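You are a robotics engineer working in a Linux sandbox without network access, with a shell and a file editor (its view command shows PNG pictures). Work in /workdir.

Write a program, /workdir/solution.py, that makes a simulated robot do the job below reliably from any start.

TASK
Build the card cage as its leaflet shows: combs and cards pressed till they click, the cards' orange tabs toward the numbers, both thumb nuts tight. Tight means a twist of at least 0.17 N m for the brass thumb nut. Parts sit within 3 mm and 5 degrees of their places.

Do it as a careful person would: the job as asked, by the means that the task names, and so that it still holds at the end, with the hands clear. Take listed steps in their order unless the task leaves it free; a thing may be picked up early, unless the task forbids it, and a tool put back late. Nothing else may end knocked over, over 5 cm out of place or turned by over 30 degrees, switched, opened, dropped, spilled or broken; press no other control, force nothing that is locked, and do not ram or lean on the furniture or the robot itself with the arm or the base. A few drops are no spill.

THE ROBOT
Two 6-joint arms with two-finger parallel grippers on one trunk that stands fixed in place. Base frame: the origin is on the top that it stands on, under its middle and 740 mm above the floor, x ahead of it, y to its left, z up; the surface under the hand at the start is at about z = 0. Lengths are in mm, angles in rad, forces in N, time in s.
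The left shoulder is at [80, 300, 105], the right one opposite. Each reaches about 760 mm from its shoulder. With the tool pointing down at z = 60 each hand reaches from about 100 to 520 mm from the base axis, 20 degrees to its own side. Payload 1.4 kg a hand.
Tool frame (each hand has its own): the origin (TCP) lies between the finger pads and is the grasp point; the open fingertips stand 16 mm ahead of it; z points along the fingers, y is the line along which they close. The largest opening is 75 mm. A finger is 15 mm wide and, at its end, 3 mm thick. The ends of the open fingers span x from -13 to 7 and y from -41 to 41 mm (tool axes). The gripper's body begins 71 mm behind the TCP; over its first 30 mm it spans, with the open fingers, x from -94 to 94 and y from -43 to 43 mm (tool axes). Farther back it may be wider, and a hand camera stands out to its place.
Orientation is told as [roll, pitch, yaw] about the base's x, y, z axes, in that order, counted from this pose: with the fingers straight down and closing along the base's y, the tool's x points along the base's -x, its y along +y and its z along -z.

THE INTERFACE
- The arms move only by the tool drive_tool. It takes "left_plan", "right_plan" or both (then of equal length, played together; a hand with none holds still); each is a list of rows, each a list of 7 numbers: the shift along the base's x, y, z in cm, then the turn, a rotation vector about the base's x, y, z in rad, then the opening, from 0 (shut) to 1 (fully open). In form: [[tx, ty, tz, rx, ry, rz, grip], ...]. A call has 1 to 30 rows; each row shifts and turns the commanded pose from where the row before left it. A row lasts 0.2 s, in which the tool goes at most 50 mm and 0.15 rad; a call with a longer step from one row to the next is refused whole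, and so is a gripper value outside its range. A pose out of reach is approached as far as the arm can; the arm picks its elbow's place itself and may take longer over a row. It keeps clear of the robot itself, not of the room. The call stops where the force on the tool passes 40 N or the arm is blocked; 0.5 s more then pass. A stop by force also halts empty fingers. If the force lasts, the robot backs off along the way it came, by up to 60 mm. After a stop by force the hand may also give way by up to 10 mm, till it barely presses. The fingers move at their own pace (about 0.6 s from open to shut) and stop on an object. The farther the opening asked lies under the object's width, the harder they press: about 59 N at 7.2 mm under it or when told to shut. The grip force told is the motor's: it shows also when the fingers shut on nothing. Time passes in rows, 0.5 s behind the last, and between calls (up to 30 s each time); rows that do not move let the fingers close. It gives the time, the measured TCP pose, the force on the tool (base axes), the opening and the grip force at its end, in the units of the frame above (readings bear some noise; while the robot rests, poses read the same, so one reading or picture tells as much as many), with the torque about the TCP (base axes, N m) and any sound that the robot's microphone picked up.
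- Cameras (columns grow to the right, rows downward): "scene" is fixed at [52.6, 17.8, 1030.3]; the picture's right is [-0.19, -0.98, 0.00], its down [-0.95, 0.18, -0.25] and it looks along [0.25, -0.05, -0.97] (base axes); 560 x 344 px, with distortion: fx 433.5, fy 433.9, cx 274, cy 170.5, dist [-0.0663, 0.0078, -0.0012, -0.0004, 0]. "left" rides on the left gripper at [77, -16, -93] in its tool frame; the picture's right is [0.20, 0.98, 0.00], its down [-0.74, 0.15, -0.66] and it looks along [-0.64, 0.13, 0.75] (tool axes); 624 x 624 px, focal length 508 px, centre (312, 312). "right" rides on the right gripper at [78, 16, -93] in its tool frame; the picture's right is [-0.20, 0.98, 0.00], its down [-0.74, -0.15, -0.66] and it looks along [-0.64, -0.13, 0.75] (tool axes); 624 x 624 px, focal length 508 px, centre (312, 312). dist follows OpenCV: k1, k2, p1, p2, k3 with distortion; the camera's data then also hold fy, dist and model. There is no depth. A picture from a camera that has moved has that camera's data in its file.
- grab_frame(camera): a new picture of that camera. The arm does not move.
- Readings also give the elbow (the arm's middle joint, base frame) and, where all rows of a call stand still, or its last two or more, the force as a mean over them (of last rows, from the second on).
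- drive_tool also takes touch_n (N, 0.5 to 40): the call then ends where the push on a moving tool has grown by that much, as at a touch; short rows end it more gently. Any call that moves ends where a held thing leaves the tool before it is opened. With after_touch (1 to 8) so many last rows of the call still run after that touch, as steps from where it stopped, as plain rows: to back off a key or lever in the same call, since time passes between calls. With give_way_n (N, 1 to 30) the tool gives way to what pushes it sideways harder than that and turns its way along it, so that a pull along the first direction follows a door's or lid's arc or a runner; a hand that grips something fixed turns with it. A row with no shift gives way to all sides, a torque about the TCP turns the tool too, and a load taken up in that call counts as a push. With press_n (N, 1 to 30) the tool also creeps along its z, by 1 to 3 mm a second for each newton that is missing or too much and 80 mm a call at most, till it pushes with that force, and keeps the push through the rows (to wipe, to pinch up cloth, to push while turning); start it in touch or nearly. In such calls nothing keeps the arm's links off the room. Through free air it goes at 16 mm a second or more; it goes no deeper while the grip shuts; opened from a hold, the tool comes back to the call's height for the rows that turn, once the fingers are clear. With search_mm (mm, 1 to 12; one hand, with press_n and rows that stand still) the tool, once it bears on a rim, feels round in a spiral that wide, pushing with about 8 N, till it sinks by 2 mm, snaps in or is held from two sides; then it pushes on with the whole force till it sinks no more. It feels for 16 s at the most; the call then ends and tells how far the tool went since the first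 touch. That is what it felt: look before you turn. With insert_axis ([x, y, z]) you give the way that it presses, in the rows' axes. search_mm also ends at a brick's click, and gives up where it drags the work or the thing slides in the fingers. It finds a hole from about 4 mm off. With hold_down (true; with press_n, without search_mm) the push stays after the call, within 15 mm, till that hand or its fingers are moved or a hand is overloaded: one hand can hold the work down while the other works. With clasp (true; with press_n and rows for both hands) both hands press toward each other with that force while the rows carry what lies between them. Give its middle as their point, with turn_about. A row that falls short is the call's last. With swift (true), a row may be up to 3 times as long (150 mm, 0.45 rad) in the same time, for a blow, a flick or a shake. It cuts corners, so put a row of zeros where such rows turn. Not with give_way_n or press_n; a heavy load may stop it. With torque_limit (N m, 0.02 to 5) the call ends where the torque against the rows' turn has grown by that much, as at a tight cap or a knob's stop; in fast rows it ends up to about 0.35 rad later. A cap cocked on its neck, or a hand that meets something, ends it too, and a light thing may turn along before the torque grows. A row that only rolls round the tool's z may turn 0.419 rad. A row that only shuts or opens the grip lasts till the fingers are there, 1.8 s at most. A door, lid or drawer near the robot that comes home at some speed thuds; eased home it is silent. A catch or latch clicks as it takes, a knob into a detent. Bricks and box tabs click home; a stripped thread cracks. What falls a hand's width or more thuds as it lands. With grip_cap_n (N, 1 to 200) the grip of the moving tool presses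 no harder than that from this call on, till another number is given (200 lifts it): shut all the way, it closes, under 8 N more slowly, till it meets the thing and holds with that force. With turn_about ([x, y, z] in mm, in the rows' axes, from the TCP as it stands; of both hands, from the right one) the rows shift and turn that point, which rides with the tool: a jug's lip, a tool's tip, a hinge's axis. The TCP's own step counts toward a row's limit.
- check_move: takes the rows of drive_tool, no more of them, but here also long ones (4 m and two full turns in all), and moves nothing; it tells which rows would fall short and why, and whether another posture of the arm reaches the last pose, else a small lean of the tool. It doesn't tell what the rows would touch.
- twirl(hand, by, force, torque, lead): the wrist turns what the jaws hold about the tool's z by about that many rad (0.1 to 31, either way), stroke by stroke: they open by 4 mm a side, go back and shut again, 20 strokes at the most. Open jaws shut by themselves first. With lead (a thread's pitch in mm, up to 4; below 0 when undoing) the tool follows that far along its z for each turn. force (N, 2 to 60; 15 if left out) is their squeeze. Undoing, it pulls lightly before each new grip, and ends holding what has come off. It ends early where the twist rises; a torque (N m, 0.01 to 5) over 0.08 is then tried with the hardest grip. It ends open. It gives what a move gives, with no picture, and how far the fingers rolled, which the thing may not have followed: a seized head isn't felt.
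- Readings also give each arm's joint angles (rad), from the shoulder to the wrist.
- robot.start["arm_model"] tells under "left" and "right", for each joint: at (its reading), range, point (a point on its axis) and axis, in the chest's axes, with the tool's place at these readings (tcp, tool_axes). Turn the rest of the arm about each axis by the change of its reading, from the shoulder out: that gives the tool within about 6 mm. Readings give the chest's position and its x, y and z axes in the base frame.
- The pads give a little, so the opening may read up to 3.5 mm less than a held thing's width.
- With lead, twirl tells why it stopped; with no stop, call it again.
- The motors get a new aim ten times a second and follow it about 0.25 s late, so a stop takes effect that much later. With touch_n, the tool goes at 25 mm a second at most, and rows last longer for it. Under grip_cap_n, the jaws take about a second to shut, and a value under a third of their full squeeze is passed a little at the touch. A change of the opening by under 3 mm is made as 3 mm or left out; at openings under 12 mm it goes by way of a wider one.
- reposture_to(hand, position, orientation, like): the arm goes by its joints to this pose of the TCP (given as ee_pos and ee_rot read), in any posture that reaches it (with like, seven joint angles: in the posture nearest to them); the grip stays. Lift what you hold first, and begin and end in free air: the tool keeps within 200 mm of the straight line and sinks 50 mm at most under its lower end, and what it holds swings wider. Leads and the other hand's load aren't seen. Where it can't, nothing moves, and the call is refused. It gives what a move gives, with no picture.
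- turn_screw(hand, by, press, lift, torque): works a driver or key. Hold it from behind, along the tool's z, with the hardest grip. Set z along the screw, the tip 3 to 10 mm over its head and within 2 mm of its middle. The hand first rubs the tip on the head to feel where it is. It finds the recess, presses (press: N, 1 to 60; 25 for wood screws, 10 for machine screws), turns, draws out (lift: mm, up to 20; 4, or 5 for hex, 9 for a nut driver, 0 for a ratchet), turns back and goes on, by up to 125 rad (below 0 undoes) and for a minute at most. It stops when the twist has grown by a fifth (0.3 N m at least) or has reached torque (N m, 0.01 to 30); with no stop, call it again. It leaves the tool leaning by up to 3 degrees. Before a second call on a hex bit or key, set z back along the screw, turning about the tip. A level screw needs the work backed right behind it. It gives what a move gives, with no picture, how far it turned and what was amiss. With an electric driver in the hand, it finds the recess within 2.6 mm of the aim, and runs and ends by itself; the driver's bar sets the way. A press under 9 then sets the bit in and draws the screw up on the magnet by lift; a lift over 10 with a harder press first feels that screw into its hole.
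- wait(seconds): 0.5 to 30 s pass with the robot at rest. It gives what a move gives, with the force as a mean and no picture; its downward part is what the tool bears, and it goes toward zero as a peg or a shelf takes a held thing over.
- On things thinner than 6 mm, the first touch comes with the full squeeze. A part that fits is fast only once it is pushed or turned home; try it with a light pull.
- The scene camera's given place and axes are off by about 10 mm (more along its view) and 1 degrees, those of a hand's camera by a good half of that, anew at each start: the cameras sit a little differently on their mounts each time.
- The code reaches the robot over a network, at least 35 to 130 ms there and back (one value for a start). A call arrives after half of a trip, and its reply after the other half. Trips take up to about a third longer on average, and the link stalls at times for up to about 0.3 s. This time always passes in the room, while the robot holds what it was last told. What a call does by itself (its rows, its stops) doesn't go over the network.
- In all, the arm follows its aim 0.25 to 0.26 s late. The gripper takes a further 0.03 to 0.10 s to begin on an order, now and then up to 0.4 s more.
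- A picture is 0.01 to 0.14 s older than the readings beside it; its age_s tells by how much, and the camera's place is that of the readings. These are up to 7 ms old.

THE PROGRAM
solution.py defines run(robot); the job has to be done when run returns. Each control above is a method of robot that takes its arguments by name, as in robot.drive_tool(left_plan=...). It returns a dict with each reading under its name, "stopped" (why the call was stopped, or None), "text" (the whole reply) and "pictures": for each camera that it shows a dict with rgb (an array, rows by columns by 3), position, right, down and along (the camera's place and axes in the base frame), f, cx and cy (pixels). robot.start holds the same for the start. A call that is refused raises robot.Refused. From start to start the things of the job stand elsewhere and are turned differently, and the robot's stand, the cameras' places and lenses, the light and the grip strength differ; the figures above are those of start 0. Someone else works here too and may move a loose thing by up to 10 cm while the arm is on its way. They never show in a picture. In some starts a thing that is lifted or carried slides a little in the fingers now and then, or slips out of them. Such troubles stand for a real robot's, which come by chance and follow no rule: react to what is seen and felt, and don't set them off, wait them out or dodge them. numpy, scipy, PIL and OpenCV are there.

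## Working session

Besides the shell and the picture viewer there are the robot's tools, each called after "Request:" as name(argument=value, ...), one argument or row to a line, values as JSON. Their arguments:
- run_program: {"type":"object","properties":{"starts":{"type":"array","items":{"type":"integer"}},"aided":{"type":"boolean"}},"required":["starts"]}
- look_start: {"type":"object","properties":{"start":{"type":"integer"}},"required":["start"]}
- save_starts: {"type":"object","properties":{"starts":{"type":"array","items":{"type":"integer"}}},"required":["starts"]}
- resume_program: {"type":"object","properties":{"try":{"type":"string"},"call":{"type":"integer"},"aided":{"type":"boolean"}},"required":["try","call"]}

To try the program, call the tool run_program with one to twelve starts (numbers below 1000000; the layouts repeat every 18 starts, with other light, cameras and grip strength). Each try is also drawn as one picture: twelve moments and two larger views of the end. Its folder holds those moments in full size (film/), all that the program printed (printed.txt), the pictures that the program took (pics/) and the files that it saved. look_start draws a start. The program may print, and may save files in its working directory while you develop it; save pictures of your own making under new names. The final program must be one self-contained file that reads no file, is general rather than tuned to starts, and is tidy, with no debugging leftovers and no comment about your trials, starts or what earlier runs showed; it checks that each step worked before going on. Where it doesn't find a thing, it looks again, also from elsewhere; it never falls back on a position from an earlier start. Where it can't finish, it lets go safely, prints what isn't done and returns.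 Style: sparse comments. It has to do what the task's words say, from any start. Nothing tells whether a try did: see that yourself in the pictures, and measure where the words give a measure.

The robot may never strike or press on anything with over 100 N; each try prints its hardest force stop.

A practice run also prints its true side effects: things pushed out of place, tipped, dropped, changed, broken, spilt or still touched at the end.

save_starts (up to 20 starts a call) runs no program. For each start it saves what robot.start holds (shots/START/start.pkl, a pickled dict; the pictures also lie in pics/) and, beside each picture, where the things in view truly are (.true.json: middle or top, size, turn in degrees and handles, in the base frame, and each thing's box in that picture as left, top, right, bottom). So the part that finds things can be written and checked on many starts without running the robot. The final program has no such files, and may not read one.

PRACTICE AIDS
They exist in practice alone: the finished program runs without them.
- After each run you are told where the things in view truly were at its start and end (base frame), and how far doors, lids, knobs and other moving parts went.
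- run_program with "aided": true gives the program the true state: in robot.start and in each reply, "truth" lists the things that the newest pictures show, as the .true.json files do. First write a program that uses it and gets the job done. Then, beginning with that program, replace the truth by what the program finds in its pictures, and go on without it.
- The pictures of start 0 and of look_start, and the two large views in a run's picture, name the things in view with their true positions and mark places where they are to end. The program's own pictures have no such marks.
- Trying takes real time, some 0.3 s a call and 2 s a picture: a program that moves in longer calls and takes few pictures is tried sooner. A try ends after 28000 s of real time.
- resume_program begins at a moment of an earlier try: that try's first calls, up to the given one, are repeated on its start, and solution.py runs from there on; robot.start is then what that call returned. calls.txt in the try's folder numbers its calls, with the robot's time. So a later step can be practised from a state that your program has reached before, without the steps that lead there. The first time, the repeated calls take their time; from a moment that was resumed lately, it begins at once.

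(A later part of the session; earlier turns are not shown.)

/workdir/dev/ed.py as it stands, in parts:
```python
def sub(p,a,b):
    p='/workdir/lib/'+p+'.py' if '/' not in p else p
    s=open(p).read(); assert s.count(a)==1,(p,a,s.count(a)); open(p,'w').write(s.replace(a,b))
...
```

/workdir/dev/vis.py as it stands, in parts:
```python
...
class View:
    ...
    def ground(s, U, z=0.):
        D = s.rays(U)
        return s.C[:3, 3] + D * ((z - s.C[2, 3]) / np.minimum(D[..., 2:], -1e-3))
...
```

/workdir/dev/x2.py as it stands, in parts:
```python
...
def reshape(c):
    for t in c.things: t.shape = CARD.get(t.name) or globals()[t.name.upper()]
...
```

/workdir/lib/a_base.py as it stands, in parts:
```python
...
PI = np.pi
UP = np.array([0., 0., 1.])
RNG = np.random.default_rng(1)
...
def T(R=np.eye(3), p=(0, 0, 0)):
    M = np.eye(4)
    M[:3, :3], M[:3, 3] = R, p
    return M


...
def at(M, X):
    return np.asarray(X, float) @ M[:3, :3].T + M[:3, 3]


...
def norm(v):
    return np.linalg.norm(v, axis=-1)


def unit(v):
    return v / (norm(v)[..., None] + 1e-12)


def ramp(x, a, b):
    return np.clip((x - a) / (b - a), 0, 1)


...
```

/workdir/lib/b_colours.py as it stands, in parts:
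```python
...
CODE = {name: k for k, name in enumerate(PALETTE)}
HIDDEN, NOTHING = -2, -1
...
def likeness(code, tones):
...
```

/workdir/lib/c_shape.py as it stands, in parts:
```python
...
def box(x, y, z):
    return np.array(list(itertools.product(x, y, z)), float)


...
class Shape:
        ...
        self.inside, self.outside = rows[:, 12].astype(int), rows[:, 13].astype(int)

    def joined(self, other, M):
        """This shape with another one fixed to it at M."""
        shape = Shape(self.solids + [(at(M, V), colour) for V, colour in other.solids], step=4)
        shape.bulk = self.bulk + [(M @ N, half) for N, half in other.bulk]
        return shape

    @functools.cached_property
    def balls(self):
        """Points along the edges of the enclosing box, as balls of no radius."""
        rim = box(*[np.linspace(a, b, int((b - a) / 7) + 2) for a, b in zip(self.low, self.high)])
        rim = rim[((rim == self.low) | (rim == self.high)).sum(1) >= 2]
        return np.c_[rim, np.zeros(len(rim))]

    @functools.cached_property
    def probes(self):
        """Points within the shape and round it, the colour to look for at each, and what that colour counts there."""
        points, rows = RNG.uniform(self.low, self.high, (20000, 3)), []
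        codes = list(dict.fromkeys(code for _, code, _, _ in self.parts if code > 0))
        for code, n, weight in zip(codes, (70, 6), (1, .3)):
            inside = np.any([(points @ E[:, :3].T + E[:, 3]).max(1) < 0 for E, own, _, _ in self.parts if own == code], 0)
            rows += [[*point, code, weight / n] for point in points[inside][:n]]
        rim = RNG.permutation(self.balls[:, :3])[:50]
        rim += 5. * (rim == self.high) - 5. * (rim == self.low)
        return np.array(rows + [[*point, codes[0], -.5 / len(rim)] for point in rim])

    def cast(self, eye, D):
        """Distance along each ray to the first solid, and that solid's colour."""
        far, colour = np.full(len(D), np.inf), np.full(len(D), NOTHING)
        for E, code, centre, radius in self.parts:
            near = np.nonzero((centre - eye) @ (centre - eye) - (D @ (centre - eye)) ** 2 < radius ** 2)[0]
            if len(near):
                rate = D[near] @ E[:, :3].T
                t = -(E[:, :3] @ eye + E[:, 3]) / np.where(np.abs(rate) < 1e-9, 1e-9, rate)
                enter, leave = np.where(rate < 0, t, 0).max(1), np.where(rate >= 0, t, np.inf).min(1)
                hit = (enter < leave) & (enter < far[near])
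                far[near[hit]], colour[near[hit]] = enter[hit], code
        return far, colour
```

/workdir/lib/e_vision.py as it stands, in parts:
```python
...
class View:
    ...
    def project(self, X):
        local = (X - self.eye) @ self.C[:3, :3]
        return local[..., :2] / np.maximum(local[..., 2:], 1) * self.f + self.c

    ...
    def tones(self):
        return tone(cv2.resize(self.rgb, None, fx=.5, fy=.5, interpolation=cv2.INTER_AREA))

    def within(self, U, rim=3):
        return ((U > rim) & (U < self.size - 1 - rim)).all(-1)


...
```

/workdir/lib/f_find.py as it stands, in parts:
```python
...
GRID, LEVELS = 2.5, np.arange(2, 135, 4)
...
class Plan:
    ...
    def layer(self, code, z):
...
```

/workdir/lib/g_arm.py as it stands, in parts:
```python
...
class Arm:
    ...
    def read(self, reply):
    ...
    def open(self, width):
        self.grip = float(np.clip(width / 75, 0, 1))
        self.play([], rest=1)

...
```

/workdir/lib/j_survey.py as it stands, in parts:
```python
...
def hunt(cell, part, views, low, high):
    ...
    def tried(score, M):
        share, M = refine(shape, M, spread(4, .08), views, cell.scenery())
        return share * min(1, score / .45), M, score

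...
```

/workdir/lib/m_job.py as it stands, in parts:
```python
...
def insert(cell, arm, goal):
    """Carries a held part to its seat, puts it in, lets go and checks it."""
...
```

```bash
cd /workdir && cat dev/log.py dev/drop.py dev/h1.py dev/h2.py dev/dog.py dev/ed.py dev/dv.py
```

```text
DEBUG = False
import os, pickle, time, traceback, glob, sys
LOG = []
T0 = time.time()
_call, _look = Arm.call, Arm.look
_print, _out = print, open('dev.txt', 'w')
def say(*a, **k): _print(*a, **k, file=_out, flush=True)
def print(*a, **k): say('PRINT', *a, **k); _print(*a, **k)
def call(self, control, **kw):
    r = _call(self, control, **kw)
    c = self.cell
    c.truth = r.get('truth') or getattr(c, 'truth', None)
    c.n = getattr(c, 'n', 0) + 1
    c.t = r['time']
    extra = [l for l in r['text'].split('\n') if l and 'joints allow' not in l and not l.startswith(('left_', 'right_', 'time', 'chest', 'stops so far'))]
    if extra or r['stopped']: say('   [%d] %s %s' % (c.n, self.side, control), [e[:150] for e in extra] or r['stopped'], self.force)
    return r
def look(self):
    got = {}
    robot = self.cell.robot
    class R:
        def __getattr__(s, k): return getattr(robot, k)
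        def grab_frame(s, **kw):
            got['r'] = robot.grab_frame(**kw); return got['r']
    self.cell.robot = R()
    snap_log()
    before = self.reading
    try: v = _look(self)
    finally: self.cell.robot = robot
    if os.environ.get('X') or DEBUG: say('    look gap', self.side, dd(self.reading, before), [k for k in got['r'] if k not in ('pictures', 'truth')][:30] if len(LOG) < 1 else '')
    c = self.cell
    c.n = getattr(c, 'n', 0) + 1
    c.truth = got['r'].get('truth') or getattr(c, 'truth', None)
    if got['r'].get('heard'): say('   heard in look', got['r']['heard'])
    pic = dict(v.picture); pic['rgb'] = None
    LOG.append(dict(side=self.side, pic=pic, view=v, cell=c, n=c.n, q=self.q.copy(), width=self.width, truth=got['r'].get('truth'), held=self.held and self.held.name))
    v.index = len(LOG) - 1
    return v
def name_of(shape):
    for k, s in list(CARD.items()) + list(globals().items()):
        if s is shape and k not in ('shape', 's'): return k
    return 'CAGE'
def snap_log():
    if LOG and 'view' in LOG[-1]:
        e = LOG[-1]; v, c = e.pop('view'), e.pop('cell')
        e.update(C=v.C, white=np.array(v.white), covers=[(name_of(s), M) for s, M in v.covers], things=[(name_of(t.shape), t.M.copy(), t is c.part) for t in c.things], combs=(len(c.cage.shape.bulk) - len(CAGE.bulk)) if c.cage else 0)
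_play = Arm.play
def play(self, *a, **k):
    snap_log(); return _play(self, *a, **k)
Arm.call, Arm.look, Arm.play = call, look, play
def save_log():
    snap_log(); pickle.dump(LOG, open('log.pkl', 'wb')); say('real time %.0f cpu %.0f' % (time.time() - T0, time.process_time()))
np.set_printoptions(precision=2, suppress=True, linewidth=200)
def dd(A, B): return gap(A, B) * [1, 1, 1, 57.3, 57.3, 57.3]
WORD = {'red card': 'power', 'black card': 'processor', 'green card': 'memory', 'blue card': 'video', 'yellow card': 'sound', 'white card': 'port', 'nut': 'brass'}
def tru(cell, *words):
    for t in getattr(cell, 'truth', None) or []:
        if any(WORD.get(w, w) in t['name'] for w in words) and (not cell.part or norm(cell.part.centre - t['centre']) < 150): say('      truth', t['name'], t['centre'], t['yaw'], t['tilt'])
_sight = Cell.sight
def sight(self, view, thing, *a, **k):
    M = thing.M; fit = _sight(self, view, thing, *a, **k)
    if thing is not self.cage or not self.part:
        g = getattr(self, 'goal', None); near = g is not None and thing is self.part and norm(g[:2, 3] - thing.M[:2, 3]) < 25
        say('  pic %d [%d] %s %s' % (view.index, self.n, view.arm.side, thing.name), fit and '%d/%d %s' % (fit.found, fit.count, dd(fit.M, M).round(1)),
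            'cage' if getattr(view, 'anchor', None) is not None else '', 'err %s' % dd(thing.M, g).round(1) if near else '')
    return fit
Cell.sight = sight
_refine = refine
def refine(shape, M, *a, **k):
    share, N = _refine(shape, M, *a, **k); say('    refine', name_of(shape), at(N, shape.middle).round(), 'tilt %.0f share %.2f' % (np.degrees(np.arccos(N[2, 2])), share)); return share, N
_hunt = hunt
def hunt(cell, part, views, low, high):
    t = time.process_time(); q, M = _hunt(cell, part, views, low, high)
    tr = {tuple(x['centre']): x['tilt'] for e in LOG[-len(views):] for x in e['truth'] or [] if WORD.get(part.name, part.name) in x['name'] and not any(norm(o.centre - x['centre']) < 22 for o in cell.things if o.name == part.name)}
    say('  HUNT', part.name, 'views', views[0].index, views[-1].index, 'patch', *low.round(), *high.round(), '-> %.2f' % q, at(M, part.shape.middle).round(), 'tilt %.0f' % np.degrees(np.arccos(M[2, 2])), 'truth', tr, 'cpu %.0f' % (time.process_time() - t))
    return q, M
_push = Arm.push
def push(self, force, point):
    r = _push(self, force, point); g = getattr(self.cell, 'goal', None)
    say('    push', force, 'F', self.force, 'T', self.torque, self.held and g is not None and dd(self.held.M, g).round(1)); return r
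Arm.push = push
def desc(h): return '%s %.1f G%s z%s sp%d%s' % (h.arm.side[0], h.cost, h.G[:3, 3].round().astype(int), h.G[:3, 2].round(1), h.spare, ' skew %.2f %.0f' % (h.askew[2, 1], 16 - at(h.askew, [0, 0, 16])[2]) if h.askew[2, 3] else '')
def traced(name):
    f = globals()[name]
    def g(cell, *a, **k):
        say('>', name, '[%d] t=%.0f real=%.0f' % (getattr(cell, 'n', 0), getattr(cell, 't', 0), time.time() - T0), *[desc(x) if isinstance(x, Hold) else '%s %s' % (x.name, x.M is not None and x.centre.round()) if isinstance(x, Thing) else x.side if isinstance(x, Arm) else '' for x in a])
        if name in ('fit', 'tighten'): cell.goal = a[1]
        try: r = f(cell, *a, **k)
        except Trouble as e: say('<', name, 'TROUBLE', e); raise
        finally:
            if name in ('take', 'insert', 'hand_over', 'enter', 'set_down', 'tighten', 'reach_for') and cell.part:
                say('<', name, 'widths', [x.width for x in cell.arms], cell.part.centre.round(1)); tru(cell, cell.part.name)
        return r
    globals()[name] = g
for _n in ('fit', 'take', 'hand_over', 'set_down', 'insert', 'enter', 'press', 'seek', 'recover', 'tighten', 'reach_for', 'lose', 'press_anew'): traced(_n)
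_stroke = stroke
def stroke(arm, nut, holds, hard):
    r = _stroke(arm, nut, holds, hard)
    if hard or r: say('  stroke', hard, r, dd(arm.tool, nut.M @ holds[0].G), [t['yaw'] for t in arm.cell.truth or [] if 'brass' in t['name']])
    return r
def named():
    d = {k: v for k, v in globals().items() if isinstance(v, (Shape, Kind, type))}; d.update({'CARD ' + k: v for k, v in CARD.items()}); return d
def checkpoint(cell, parts, k):
    ids = {id(v): n for n, v in named().items()}; ids[id(cell.robot)] = 'robot'
    class P(pickle.Pickler):
        def persistent_id(s, o): return ids.get(id(o))
    P(open('ck_%s.pkl' % k, 'wb')).dump((cell, parts)); say('CHECKPOINT', k, 'call', cell.n, 'time', cell.t); save_log()
def restore(robot, path):
    d = named(); d['robot'] = robot; run_, name = path.split('/')
    class U(pickle.Unpickler):
        def persistent_load(s, n): return d[n]
    return U(open(glob.glob('/workdir/runs/%s*/ck_%s.pkl' % (run_, name))[0], 'rb')).load()
RESUME = None; Shape.sheen = 0.
_run, _Cell, _explore = run, Cell, explore
def run(robot):
    global explore
    if RESUME:
        c, parts = restore(robot, RESUME)
        def init(cell, robot):
            cell.__dict__.update(c.__dict__)
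            for arm in cell.arms: arm.cell = cell
            for thing in cell.things + parts:
                for k, v in vars(Thing('', NUT)).items(): vars(thing).setdefault(k, v)
        Cell.__init__ = init
        def explore(cell): return parts
    try: _run(robot)
    except Exception: say(traceback.format_exc()); _print(traceback.format_exc()[-600:])
    finally: save_log()
# drops each part once on its way (practice only)
DROP = dict(rng=np.random.default_rng(int(time.time() * 1000) % 100000 + os.getpid()), armed=None, odds=1.)
_take, _move = take, Arm.move
def take(cell, part, hold):
    _take(cell, part, hold)
    if not getattr(part, 'dropped', 0) and DROP['rng'].random() < DROP['odds']: DROP['armed'] = part
    part.dropped = 1
def dropping_play(self, qs, rest=0, free=False, **options):
    part = DROP['armed']
    if not (free and part and self.held is part): return play(self, qs, rest, free, **options)
    DROP['armed'] = None
    k = DROP['rng'].integers(1, len(qs) + 1)
    poses = [self.reading] + [fk(self.side, q) for q in qs[:k + 2]]
    rows = [[*(d[:3] / 10), *d[3:], 0. if i < k - 1 else min(1, (self.width + 14) / 75)] for i, d in enumerate(map(gap, poses[1:], poses))]
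    for i in range(0, len(rows), 30): self.call('drive_tool', **{self.side + '_plan': np.array(rows[i:i + 30], float).tolist()})
    part.M = self.pose(qs[k - 1]) @ inv(self.G); M = part.M
    self.glide(moved(self.tool, 25 * UP)) if ease(self, [moved(self.tool, 25 * UP)]) else None
    self.shut(); part.M = M
    say('DROPPED', part.name, 'row', k, 'of', len(qs), part.centre.round())
    raise Trouble('dropped')
Arm.play = dropping_play
def tighten(cell, nut, goal): pass
_persist = persist
def build(cell, parts):
    for k, (name, shape, kind, seat) in list(enumerate(STEPS))[sum(part.done for part in parts):]:
        if kind in (COMBS, CARD_KIND):
            DROP['odds'], odds = 0, DROP['odds']
            with contextlib.suppress(Trouble): persist(cell, lambda: rescue_nuts(cell), 3)
            DROP['odds'] = odds
            for p in parts: p.dropped = 0
        goals = [cell.cage.M @ step[3] for step in STEPS[k:] if step[0] == name]
        part = choose(cell, [part for part in parts if part.name == name and not part.done], goals)
        try: persist(cell, lambda: fit(cell, part, goals[0]), 5)
        except Trouble as e:
            say('FAILED', name, e); _print('FAILED', name, e); part.done = True
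            if kind is COMBS or cell.holder(part): return
            continue
        part.M, part.done, cell.part = goals[0], True, None
        if kind is COMBS:
            cell.things.remove(part)
            cell.cage.shape = cell.cage.shape.joined(shape, seat)
        checkpoint(cell, parts, k)
"h1.py RUN name first last x y [reach]: offline hunt"
import sys
A=sys.argv[1:]; sys.argv=['x']
exec(open('/workdir/dev/pv.py').read())
class Fake:
    def __init__(s,S): s.S=S
    def scenery(s): return s.S
def episode(L,name,a,b):
    part=next(Thing(n,s,kind=k) for n,s,k,_ in STEPS if n==name)
    return Fake([(s,M) for s,M,w in scene(L[b])]),part,[view_of(e) for e in L[a:b+1]]
_r=refine
def refine(shape,M,*a):
    sh,N=_r(shape,M,*a); print('   ',at(M,shape.middle).round(),'->',at(N,shape.middle).round(),'tilt %.0f share %.2f'%(np.degrees(np.arccos(N[2,2])),sh)); return sh,N
_p=Plan.poses
def poses(s,*a):
    t=time.time(); r=_p(s,*a); print('poses %.1fs'%(time.time()-t),[round(x[0],2) for x in r]); return r
Plan.poses=poses
if A:
    L=log(A[0]); c,part,views=episode(L,A[1],int(A[2]),int(A[3])); m=np.array([float(A[4]),float(A[5])]); r=float(A[6]) if len(A)>6 else 170
    t=time.time(); q,M=hunt(c,part,views,m-r,m+r); print(q,M.round(2),time.time()-t)
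    ims=[]
    for e in L[int(A[2]):int(A[3])+1]:
        v=view_of(e)
        if v.within(v.project(at(M,part.shape.middle))):
            e=dict(e); e['things']=[(n,N,False) for n,N,w in e['things']]+[([k for k,s in list(CARD.items())+[('COMB',COMB),('BAR',BAR),('NUT',NUT),('PILLAR',PILLAR)] if s is part.shape][0],M,True)]; ims.append(shot(e,360))
    if ims: tile(ims[-8:],4,390)
"h2.py RUN colour idx..: likeness maps"
import sys
B=sys.argv[1:]; sys.argv=['x']
exec(open('/workdir/dev/pv.py').read())
L=log(B[0]); ims=[]; low=[]
for i in map(int,B[2:]):
    v=view_of(L[i]); P=Plan([v],(0,0),(10,10),[(s,M) for s,M,w in scene(L[i])]); far,col=(a.reshape(156,156) for a in P.known[v]); code=CODE[B[1]]
    im=cv2.resize(np.clip(v.rgb[:,:,::-1]*150,0,255).astype(np.uint8),(312,312))
    like=(likeness(code,v.tones)*255).astype(np.uint8); ex=cv2.resize(np.uint8(np.isin(col,(code,HIDDEN,CODE['paper']))),(312,312),interpolation=0)
    m=np.dstack([like,like,like]); m[ex>0]=m[ex>0]//2*np.array([0,1,1],np.uint8)+np.array([110,0,0],np.uint8)
    ims.append(im[::-1,::-1].copy()); low.append(m[::-1,::-1].copy())
tile(ims+low,len(ims),1560//max(4,len(ims)))


import os as _os, threading as _threading
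_dog = _threading.Timer(LIMIT, _os._exit, [3]); _dog.daemon = True; _dog.start()
def sub(p,a,b):
    p='/workdir/lib/'+p+'.py' if '/' not in p else p
    s=open(p).read(); assert s.count(a)==1,(p,a,s.count(a)); open(p,'w').write(s.replace(a,b))
def swap(p,name,new):
    "replace a top-level function, or a method given as Class.name"
    import re
    p='/workdir/lib/'+p+'.py'; s=open(p).read(); ind='    ' if '.' in name else ''; start=s.index('class '+name.split('.')[0]) if ind else 0
    m=re.compile(r'^'+ind+r'def '+name.split('.')[-1]+r'\(.*?(?=\n+(?:'+ind+r'\S|\S)|\n*\Z)',re.S|re.M).search(s,start); assert m,name
    open(p,'w').write(s[:m.start()]+new.strip('\n')+s[m.end():])
import pickle,sys,time,glob,os,json
def load(upto='z'):
    src=''.join(open(f).read() for f in sorted(glob.glob('/workdir/lib/*.py')) if os.path.basename(f)[0]<=upto)
    return src
def bind(shape):
    out=[]
    for P,t in zip(shape.P,shape.tangent):
        found=None
        for k,(V,_) in enumerate(shape.solids):
            d=V-P; al=d@t; on=np.nonzero(np.linalg.norm(d-al[:,None]*t,axis=1)<1e-4)[0]
            lo=[j for j in on if al[j]<0]; hi=[j for j in on if al[j]>0]
            if lo and hi: found=(k,lo[0],hi[0],-al[lo[0]]/(al[hi[0]]-al[lo[0]])); break
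        out.append(found)
    return out
def refine(make,g,free,items,rounds=3,reach=(6,3),step=3.):
    "make(g)->(solids,marks); items: list of [M,M0,cov,views,others]"
    g=np.array(g,float)
    for it in range(rounds):
        sh=Shape(*make(g),step=step); bd=bind(sh); key={tuple(p):k for k,p in enumerate(sh.P)}
        def pts(g):
            S,K=make(g); return np.array([K[n][:3] if n<len(K) else S[b[0]][0][b[1]]*(1-b[3])+S[b[0]][0][b[2]]*b[3] for n,b in enumerate(bd)])
        dP=[(pts(g+np.eye(len(g))[j]*.01)-sh.P)/.01 for j in free]
        H=np.eye(len(free))*1e-1; b=np.zeros(len(free)); allr=[]; sh_=[]
        for item in items:
            f=Fit(sh,item[1],item[2],item[3],item[4],reach=reach,start=item[0]); item[0]=M=f.M; item[5:]=[f]; sh_.append(f.share)
            Js=[];rs=[]
            for view in item[3]:
                if id(view) not in f.trace: continue
                V,N,r,w,P=f.trace[id(view)]; idx=[key[tuple(p)] for p in P]; X=at(M,P)
                G=np.stack([((view.project(X+.1*e)-view.project(X))*N).sum(1)*10 for e in np.eye(3)],1)
                J=np.hstack([G,np.cross(X-M[:3,3],G),np.stack([(d[idx]@M[:3,:3].T*G).sum(1) for d in dP],1)])
                Js.append(J*np.sqrt(w)[:,None]); rs.append(r*np.sqrt(w)); allr+=list(r[w>.5])
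            if not Js: continue
            J=np.vstack(Js); r=np.concatenate(rs); A=J.T@J; c=J.T@r
            W=np.linalg.inv(item[2])*2.4; K=np.linalg.inv(A[:6,:6]+W); c[:6]-=W@gap(M,item[1])
            H+=A[6:,6:]-A[6:,:6]@K@A[:6,6:]; b+=c[6:]-A[6:,:6]@K@c[:6]
        g[free]+=np.linalg.solve(H,b); print(it,g,len(allr),np.std(allr).round(3),np.mean(sh_).round(2))
    print('sd',np.sqrt(np.diag(np.linalg.inv(H)))*.5)
    return g
def draw(view,fits,flip=True,scale=2):
    im=np.clip(view.rgb[:,:,::-1]*120,0,255).astype(np.uint8); im=cv2.resize(im,None,fx=scale,fy=scale)
    for f in fits:
        if id(view) in f.trace:
            V,N,r,w,P=f.trace[id(view)]
            for v,k in zip(V,w): cv2.circle(im,tuple(np.rint((v+.5)*scale-.5).astype(int)),scale//2+1,(0,255,255) if k>.5 else (255,0,255),-1)
    return np.ascontiguousarray(im[::-1,::-1]) if flip else im
def tile(ims,cols,size,out='/workdir/tmp/a.png',labels=None):
    R=[]
    for k,im in enumerate(ims):
        h,w=im.shape[:2]; f=size/max(h,w)
        im=cv2.resize(im,(round(w*f),round(h*f)),interpolation=cv2.INTER_AREA if f<1 else cv2.INTER_CUBIC)
        im=cv2.copyMakeBorder(im,0,size-im.shape[0],0,size-im.shape[1],0)
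        if labels is not None: cv2.putText(im,str(labels[k]),(4,20),0,0.6,(0,255,255),2)
        R.append(im)
    while len(R)%cols: R.append(np.zeros_like(R[0]))
    cv2.imwrite(out,np.vstack([np.hstack(R[k:k+cols]) for k in range(0,len(R),cols)]))
exec(load(os.environ.get('UPTO','z')))
np.set_printoptions(precision=2,suppress=True,linewidth=200)
```

```bash
cd /workdir && cat dev/pv.py && python3 - <<'EOF'
exec(open('/workdir/dev/ed.py').read())
s=open('/workdir/lib/c_shape.py').read()
a=s.index('    @functools.cached_property\n    def probes'); b=s.index('    def cast(')
s=s[:a]+'''    @functools.cached_property
    def skin(self):
        """Points on the faces, their normals scaled to the area that each counts for, and their colours."""
        rows = []
        for minor, code in enumerate(dict.fromkeys(code for _, code, _, _ in self.parts if code > 0)):
            V = np.vstack([V for V, colour in self.solids if CODE.get(colour) == code])
            areas = np.ptp(V, axis=0).prod() / np.ptp(V, axis=0)
            for axis, sign in itertools.product(range(3), (1, -1)):
                k = np.arange(int(areas[axis] / areas.sum() * (4 if minor else 55)) + 2) + .5
                aims = V.min(0) + np.ptp(V, axis=0) * np.insert(np.c_[k / len(k), k * .618 % 1], axis, .5, 1)
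                normal = sign * np.eye(3)[axis]
                eye = self.middle + 5000 * normal
                far, colour = self.cast(eye, unit(aims - eye))
                rows += [[*(eye + t * unit(aim - eye)), *normal * areas[axis] / len(k) * (1 + 5 * minor), code]
                         for t, aim in zip(far[colour == code], aims[colour == code])]
        rows = np.float32(rows)
        return rows[:, :3], rows[:, 3:6], rows[:, 6].astype(int)

'''+s[b:]
open('/workdir/lib/c_shape.py','w').write(s)
s=open('/workdir/lib/f_find.py').read()
a=s.index('    def poses(')
s=s[:a]+'''    def evidence(self, view, codes):
        """Maps of how much each pixel speaks for some colours rather than for what is known, and of the free depth."""
        size = view.tones[0].shape
        far, colour = (cv2.resize(np.float32(a).reshape(156, 156), size, interpolation=0) for a in self.known[view])
        expected = np.zeros(size)
        for code in set(np.unique(colour).astype(int)) - {NOTHING}:
            like = 1 if code in (HIDDEN, CODE['paper']) else likeness(code, view.tones)
            expected = np.maximum(expected, like * cv2.dilate(np.uint8(colour == code), np.ones((7, 7))))
        likes = [likeness(code, view.tones) for code in codes]
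        maps = [cv2.GaussianBlur(np.float32(like - np.maximum(expected, 1 - like)), (0, 0), 1.5) for like in likes]
        far[[0, -1]] = far[:, [0, -1]] = 0
        return np.array(maps), far

    def poses(self, shape, most):
        """The best poses for a shape that may lie or lean in any way, with the area in mm² that speaks for each."""
        points, normals, codes = shape.skin
        points, main = np.float32(points - shape.middle), codes[0]
        codes, channel = np.unique(codes, return_inverse=True)
        evidence = {view: self.evidence(view, codes) for view in self.views}
        corners = box(*zip(shape.low, shape.high)) - shape.middle

        def score(R, p):
            p[:, 2] = np.maximum(p[:, 2], -(R[:, 2] @ corners.T).min(1) - 3)
            total = np.zeros(len(R))
            for view, (maps, far) in evidence.items():
                i = np.nonzero(view.within(view.project(p), -150))[0]
                distance = norm(p[i] - view.eye)
                facing = np.float32(np.einsum('ni,nij->nj', unit(view.eye - p[i]), R[i])) @ normals.T
                x, y, z = (np.float32(R[i].transpose(0, 2, 1) @ axis) @ points.T + np.float32((p[i] - view.eye) @ axis)[:, None]
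                           for axis in view.C[:3, :3].T)
                u, v = (np.clip(a / np.maximum(z, 1) * np.float32(view.f / 2) + np.float32(c / 2), 0, len(far) - 1).astype(int)
                        for a, c in zip((x, y), view.c))
                seen = (facing > 0) & (x * x + y * y + z * z < (far[v, u] + 4) ** 2)
                total[i] += (maps[channel, v, u] * facing * seen).sum(1) * ramp(distance, 750, 250)
            return total

        def tilts(sizes):
            return Rotation.from_rotvec(RNG.normal(size=(len(sizes), 3)) * sizes[:, None]).as_matrix()

        n, odds = 16000, np.float64([self.layer(main, z) for z in LEVELS]).ravel() ** 4 + 1e-12
        level, spot = np.divmod(RNG.choice(len(odds), n, p=odds / odds.sum()), np.prod(self.size))
        p = np.c_[self.ground.reshape(-1, 2)[spot], LEVELS[level]]
        R = Rotation.from_rotvec(RNG.uniform(-PI, PI, (n, 1)) * UP).as_matrix() @ tilts(RNG.random(n) ** 2 * .7)
        R = R @ Rotation.create_group('O').as_matrix()[RNG.integers(24, size=n)]
        best, flips = score(R, p), Rotation.create_group('D2').as_matrix()
        for n, rounds, size in ((1200, 10, 12), (300, 30, 7), (100, 70, 3.5)):
            keep = np.argsort(-best)[:n]
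            R, p, best = R[keep], p[keep], best[keep]
            for k in range(rounds):
                sizes = size * RNG.random(n)
                S = tilts(sizes / norm(points).max() * RNG.uniform(0, 2, n)) @ R @ flips[RNG.integers(4, size=n) * (k % 3 == 0)]
                q = p + RNG.normal(size=(n, 3)) * (sizes * RNG.random(n))[:, None]
                better = (new := score(S, q)) > best
                R[better], p[better], best[better] = S[better], q[better], new[better]
        found = []
        for k in np.argsort(-best):
            M = T(R[k], p[k]) @ T(p=-shape.middle)
            if all(norm(at(M, shape.skin[0])[:, None] - at(N, shape.skin[0])).min(1).mean() > 7 for _, N in found):
                found.append((best[k], M))
        return found[:most]
'''
open('/workdir/lib/f_find.py','w').write(s)
sub('j_survey','share * min(1, score / .45), M, score','share * score / options[0][0], M, score')
EOF
for e in '033_start3|yellow card|170|174|339|170' '033_start11|black card|107|110|427|-205' '033_start2|yellow card|145|150|420|-125' '033_start8|comb|70|76|376|-262' '035_start2|red card|18|25|247|39'; do IFS='|' read -ra a <<< "$e"; echo "== $e"; python3 dev/h1.py "${a[@]}"; done
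```

```text
"pv.py RUN cols size idx[:zoom].. : logged pictures with the outline of the part in work (green found / magenta not)"
exec(open('/workdir/dev/sv.py').read())
def scene(e):
    cage=CAGE
    for x in (PIN_X,-PIN_X)[:e.get('combs',0)]: cage=cage.joined(COMB,T(p=[x,0,0]))
    return [(cage if n=='CAGE' else shape_of(n),M,w) for n,M,w in e['things']]
def shot(e,zoom=0,all_=False):
    v=view_of(e); S=scene(e); sc=3 if zoom else 2
    im=cv2.resize(np.clip(v.rgb[:,:,::-1]*135,0,255).astype(np.uint8),None,fx=sc,fy=sc,interpolation=cv2.INTER_CUBIC); c=None
    for k,(s,M,w) in enumerate(S):
        if w or all_ and len(s.P):
            f=Fit(s,M,spread(.01,1e-4),[v],[(a,b) for j,(a,b,_) in enumerate(S) if j!=k],(3,))
            if w: c=v.project(at(M,s.middle)); print(f.found,f.count,end='; ')
            if id(v) in f.trace:
                V,N,r,ww,P=f.trace[id(v)]
                for u,x in zip(V,ww): cv2.circle(im,tuple(np.rint((u+.5)*sc-.5).astype(int)),2,(0,255,0) if x>.5 else (255,0,255),-1)
    if zoom and c is not None: im=cv2.getRectSubPix(im,(zoom*sc,zoom*sc),tuple(np.clip(c,zoom/2,624-zoom/2)*sc))
    return np.ascontiguousarray(im[::-1,::-1])
if sys.argv[0].endswith('pv.py'):
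    L=log(sys.argv[1]); A=[a.rstrip('a').split(':')+[0] for a in sys.argv[4:]]
    tile([shot(L[int(a[0])],int(a[1]),s.endswith('a')) for a,s in zip(A,sys.argv[4:])],int(sys.argv[2]),int(sys.argv[3]),labels=sys.argv[4:])
== 033_start3|yellow card|170|174|339|170
poses 1.5s [np.float64(1880.29), np.float64(1776.03), np.float64(1437.08), np.float64(1406.68), np.float64(1090.97), np.float64(1027.95)]
    [315. 142.  25.] -> [312. 149.  29.] tilt 79 share 0.64
    [309. 150.  36.] -> [312. 145.  30.] tilt 95 share 0.72
    [303. 151.  48.] -> [301. 150.  48.] tilt 117 share 0.44
    [313. 134.  22.] -> [315. 135.  22.] tilt 105 share 0.65
0.6789747584517934 [[  1.    -0.02  -0.04 313.39]
 [ -0.05  -0.08  -1.   176.12]
 [  0.02   1.    -0.08  33.74]
 [  0.     0.     0.     1.  ]] 3.253634214401245
37 108; 58 137; 0 0; == 033_start11|black card|107|110|427|-205
poses 1.7s [np.float64(246.36), np.float64(236.58), np.float64(215.21), np.float64(197.49), np.float64(197.31), np.float64(183.94)]
    [ 433. -200.   47.] -> [ 432. -199.   47.] tilt 168 share 0.50
    [ 449. -208.   36.] -> [ 445. -208.   34.] tilt 171 share 0.60
    [ 464. -218.   42.] -> [ 461. -211.   42.] tilt 148 share 0.64
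    [ 444. -214.   36.] -> [ 443. -211.   34.] tilt 173 share 0.62
    [ 464. -217.   35.] -> [ 460. -210.   37.] tilt 156 share 0.53
    [ 420. -299.    7.] -> [ 420. -299.    7.] tilt 88 share 0.00
0.5745324478379239 [[  -0.86    0.51   -0.07  447.09]
 [   0.5     0.86    0.13 -211.32]
 [   0.12    0.08   -0.99   65.53]
 [   0.      0.      0.      1.  ]] 3.1794917583465576
34 68; 33 77; == 033_start2|yellow card|145|150|420|-125
poses 1.7s [np.float64(1906.39), np.float64(1311.36), np.float64(1227.79), np.float64(1186.78), np.float64(1160.29), np.float64(1155.7)]
    [ 427. -122.   51.] -> [ 428. -124.   53.] tilt 10 share 0.86
    [ 425. -129.   47.] -> [ 428. -124.   52.] tilt 10 share 0.87
    [ 425. -135.   45.] -> [ 433. -129.   44.] tilt 156 share 0.40
    [ 424. -120.   59.] -> [ 433. -114.   65.] tilt 73 share 0.43
    [ 426. -119.   42.] -> [ 416. -119.   39.] tilt 97 share 0.48
    [ 419. -127.   44.] -> [ 434. -127.   41.] tilt 80 share 0.56
0.8597042307770278 [[   0.98    0.02    0.18  422.3 ]
 [  -0.02    1.     -0.   -123.  ]
 [  -0.18   -0.      0.98   21.91]
 [   0.      0.      0.      1.  ]] 5.886025905609131
37 46; 65 69; 26 26; 20 20; 42 51; 37 45; == 033_start8|comb|70|76|376|-262
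poses 2.5s [np.float64(0.0), np.float64(0.0), np.float64(0.0), np.float64(0.0), np.float64(0.0), np.float64(0.0)]
0 [[1. 0. 0. 0.]
 [0. 1. 0. 0.]
 [0. 0. 1. 0.]
 [0. 0. 0. 1.]] 2.802372455596924
== 035_start2|red card|18|25|247|39
poses 2.0s [np.float64(-201.34), np.float64(-246.39), np.float64(-377.6), np.float64(-428.56), np.float64(-450.38), np.float64(-492.78)]
0 [[1. 0. 0. 0.]
 [0. 1. 0. 0.]
 [0. 0. 1. 0.]
 [0. 0. 0. 1.]] 2.247692346572876
0 0; 0 30; 
```

```bash
cd /workdir && python3 dev/h2.py 035_start2 red 18 19 20 21 22 23 24 25 && cp tmp/a.png tmp/b.png && python3 dev/h2.py 033_start3 yellow 170 171 172 173 174; grep -n "HUNT\|seek\|> \|pic " runs/035_start2*/dev.txt | tail -30
```

```text
18:  pic 6 [206] right cage None  
19:  pic 7 [208] right cage None  
20:  pic 8 [210] right cage 131/139 [ 1.2 -0.1  0.4  0.  -0.1 -0.1]  
21:  pic 9 [212] right cage 340/351 [-1.  -0.9 -0.5 -0.   0.1 -0.1]  
31:> reach_for [212] t=339 real=41 blue card [267. -94.   2.] r 0.7 G[-20  19  32] z[ 0. -1.  0.] sp11
32:  pic 10 [215] right blue card 125/138 [ 0.5 -1.   1.1  0.1 -0.3  0.1]  
33:  pic 11 [219] right blue card 123/139 [-0.7  0.4  0.3  0.2  0.   0.1]  
49:> take [234] t=368 real=59 red card [ 417. -350.   36.] r 0.3 G[-5  0 62] z[ 0.2  0.  -1. ] sp24
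50:> reach_for [234] t=368 real=59 red card [ 417. -350.   36.] r 0.3 G[-5  0 62] z[ 0.2  0.  -1. ] sp24
51:  pic 15 [237] right red card 112/128 [-0.1  1.5  0.3  0.1  0.4  0. ]  
52:  pic 16 [243] right red card 123/134 [ 0.1 -0.  -0.1  0.  -0.1  0. ]  
55:  pic 17 [249] right red card 103/130 [ 1.4 -0.5 -0.4 -0.1 -0.4  0.2]  
58:> lose [253] t=398 real=82 red card [247.  39.  38.]
60:> seek [253] t=398 real=82 red card [247.  39.  38.]
61:  pic 18 [258] right cage 63/66 [-1.6  1.3 -0.4  0.   0.1  0.1]  
62:  pic 19 [260] right cage None  
63:  pic 20 [262] right cage 472/519 [ 0.3 -0.3 -0.2 -0.   0.  -0.1]  
64:  pic 21 [264] right cage 398/461 [-2.6 -0.  -0.7  0.1  0.3 -0. ]  
65:  pic 22 [267] left cage 142/164 [-2.4 -1.   0.4 -0.   0.1 -0.3]  
66:  pic 23 [269] left cage 315/390 [ 1.7  2.3 -0.8  0.1  0.1 -0. ]  
67:  pic 24 [271] left cage 238/288 [-0.5 -1.2  0.8  0.  -0.  -0.2]  
68:  pic 25 [273] left cage 79/105 [-1.7 -3.6  2.8 -0.3 -0.1 -0.3]  
82:> reach_for [273] t=435 real=109 red card [242.  40.   3.] l 0.5 G[ -4 -19  32] z[0. 1. 0.] sp11
83:  pic 26 [276] left red card 115/180 [-0.4 -1.5  3.4 -0.3  0.8  0.2]  
84:  pic 27 [280] left red card 94/180 [-1.5 -0.5  2.   0.1  0.2 -0.1]  
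100:> take [295] t=466 real=128 white card [ 418. -304.   37.] r 0.2 G[-5  0 62] z[ 0.2  0.  -1. ] sp24
101:> reach_for [296] t=470 real=130 white card [ 418. -304.   37.] r 0.2 G[-5  0 62] z[ 0.2  0.  -1. ] sp24
102:  pic 31 [299] right white card 134/135 [ 0.6  1.3 -0.3  0.3  0.3  0.1]  
103:  pic 32 [302] right white card 130/134 [ 0.1 -0.7 -0.3 -0.1  0.  -0.1]  
106:  pic 33 [308] right white card 106/132 [ 0.6 -0.3 -1.  -0.   0.3  0.3]  
```

View /workdir/tmp/b.png

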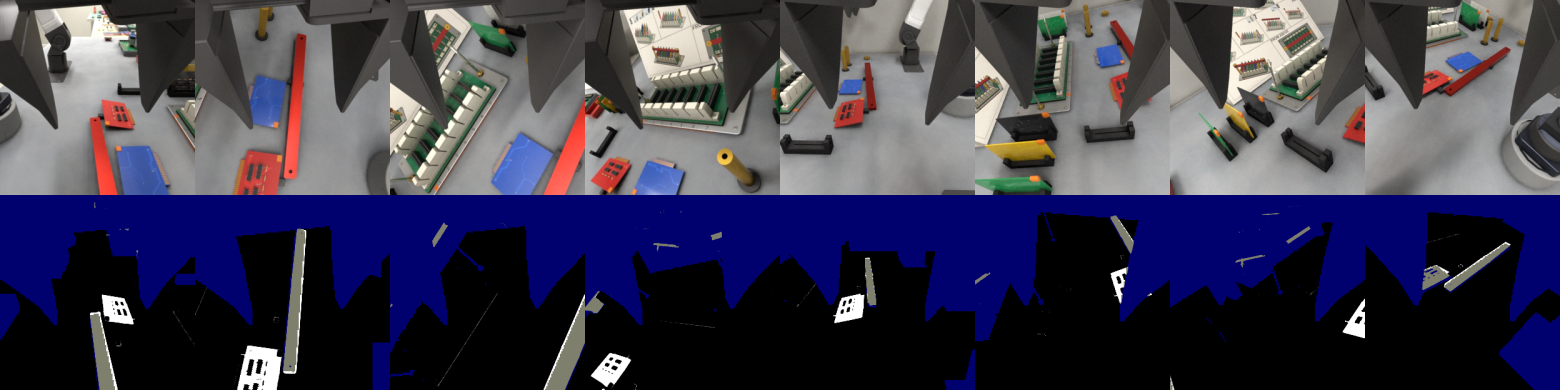

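View /workdir/tmp/a.png

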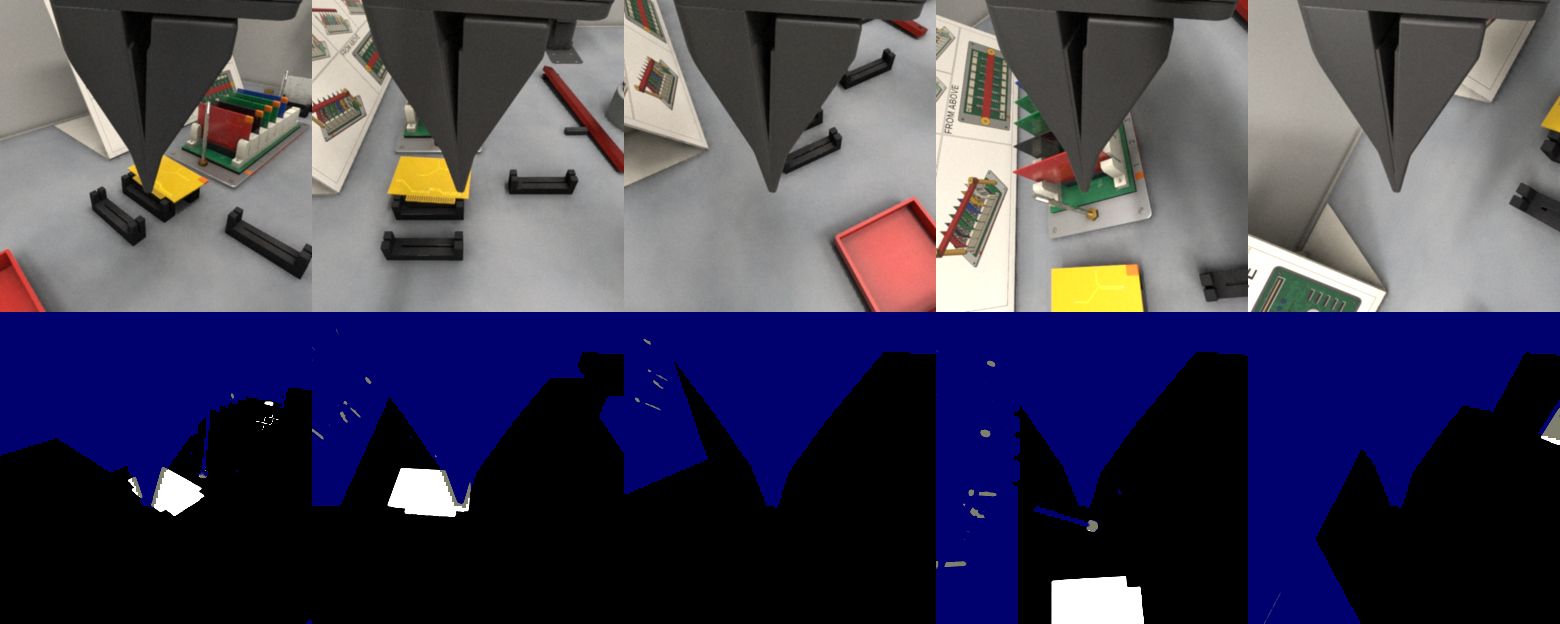

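```bash
cd /workdir && sed -i 's/in scene(L\[b\])\]),part/in scene(L[a])]),part/; s/\[round(x\[0\],2) for x in r\]/[int(x[0]) for x in r]/; s/print(q,M.round(2),time.time()-t)/print("=> %.2f"%q,at(M,part.shape.middle).round(),"tilt %.0f"%np.degrees(np.arccos(M[2,2])),"%.1fs"%(time.time()-t))/' dev/h1.py && cat > dev/hs <<'EOF'
#!/bin/bash
cd /workdir
for e in '033_start3|yellow card|170|174|339|170' '033_start11|black card|107|110|427|-205' '033_start2|yellow card|145|150|420|-125' '033_start8|comb|70|76|376|-262' '035_start2|red card|18|25|247|39'; do IFS='|' read -ra a <<< "$e"; echo; echo "== $e"; python3 dev/h1.py "${a[@]}"; done
EOF
chmod +x dev/hs; dev/hs
```

```text
== 033_start3|yellow card|170|174|339|170
poses 1.1s [6783, 6088, 5915, 5679, 5558, 5461]
    [317. 141.  19.] -> [314. 145.  25.] tilt 79 share 0.67
    [314. 145.  27.] -> [312. 147.  30.] tilt 83 share 0.78
    [319. 129.  18.] -> [314. 138.  27.] tilt 100 share 0.69
    [320. 142.  16.] -> [314. 146.  26.] tilt 83 share 0.79
    [323. 135.   9.] -> [316. 144.  23.] tilt 81 share 0.76
    [320. 128.  13.] -> [317. 133.  24.] tilt 92 share 0.56
=> 0.70 [312. 147.  30.] tilt 83 3.4s
21 118; 27 143; 0 0; 
== 033_start11|black card|107|110|427|-205
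poses 1.6s [270, 270, 238, 222, 214, 175]
    [ 437. -204.   40.] -> [ 437. -202.   43.] tilt 171 share 0.62
    [ 448. -208.   33.] -> [ 445. -208.   33.] tilt 174 share 0.63
    [ 406. -303.    5.] -> [ 406. -303.    5.] tilt 96 share 0.00
    [ 438. -210.   35.] -> [ 438. -207.   41.] tilt 169 share 0.62
    [ 460. -214.   37.] -> [ 456. -211.   38.] tilt 157 share 0.52
    [ 430. -202.   43.] -> [ 428. -202.   49.] tilt 175 share 0.63
=> 0.63 [ 445. -208.   33.] tilt 174 3.0s
21 54; 35 70; 
== 033_start2|yellow card|145|150|420|-125
poses 1.6s [1906, 1311, 1227, 1186, 1160, 1155]
    [ 427. -122.   51.] -> [ 428. -124.   53.] tilt 10 share 0.86
    [ 425. -129.   47.] -> [ 428. -124.   52.] tilt 10 share 0.87
    [ 425. -135.   45.] -> [ 433. -129.   44.] tilt 156 share 0.40
    [ 424. -120.   59.] -> [ 433. -114.   65.] tilt 73 share 0.43
    [ 426. -119.   42.] -> [ 416. -119.   39.] tilt 97 share 0.48
    [ 419. -127.   44.] -> [ 434. -127.   41.] tilt 80 share 0.56
=> 0.86 [ 428. -124.   53.] tilt 10 5.7s
37 46; 65 69; 26 26; 20 20; 42 51; 37 45; 
== 033_start8|comb|70|76|376|-262
poses 2.7s [0, 0, 0, -1, -109, -155]
=> 0.00 [ 0.  0. 18.] tilt 0 3.0s

== 035_start2|red card|18|25|247|39
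poses 1.8s [6547, 4994, 4946, 4239]
    [250.  39.   8.] -> [249.  40.   8.] tilt 77 share 0.97
    [235.  41.  13.] -> [242.  40.   9.] tilt 104 share 0.64
    [248.  40.   7.] -> [249.  41.   8.] tilt 77 share 0.85
    [234.  30.  19.] -> [231.  32.  21.] tilt 91 share 0.52
=> 0.97 [249.  40.   8.] tilt 77 3.9s
160 184; 35 123; 169 183; 164 178; 75 96; 58 60; 
```

```bash
cd /workdir && python3 dev/h2.py 033_start8 cream 70 71 72 73 74 75 76 && cp tmp/a.png tmp/b.png && python3 dev/h2.py 033_start11 black 107 108 109 110
```

```text
(no output)
```

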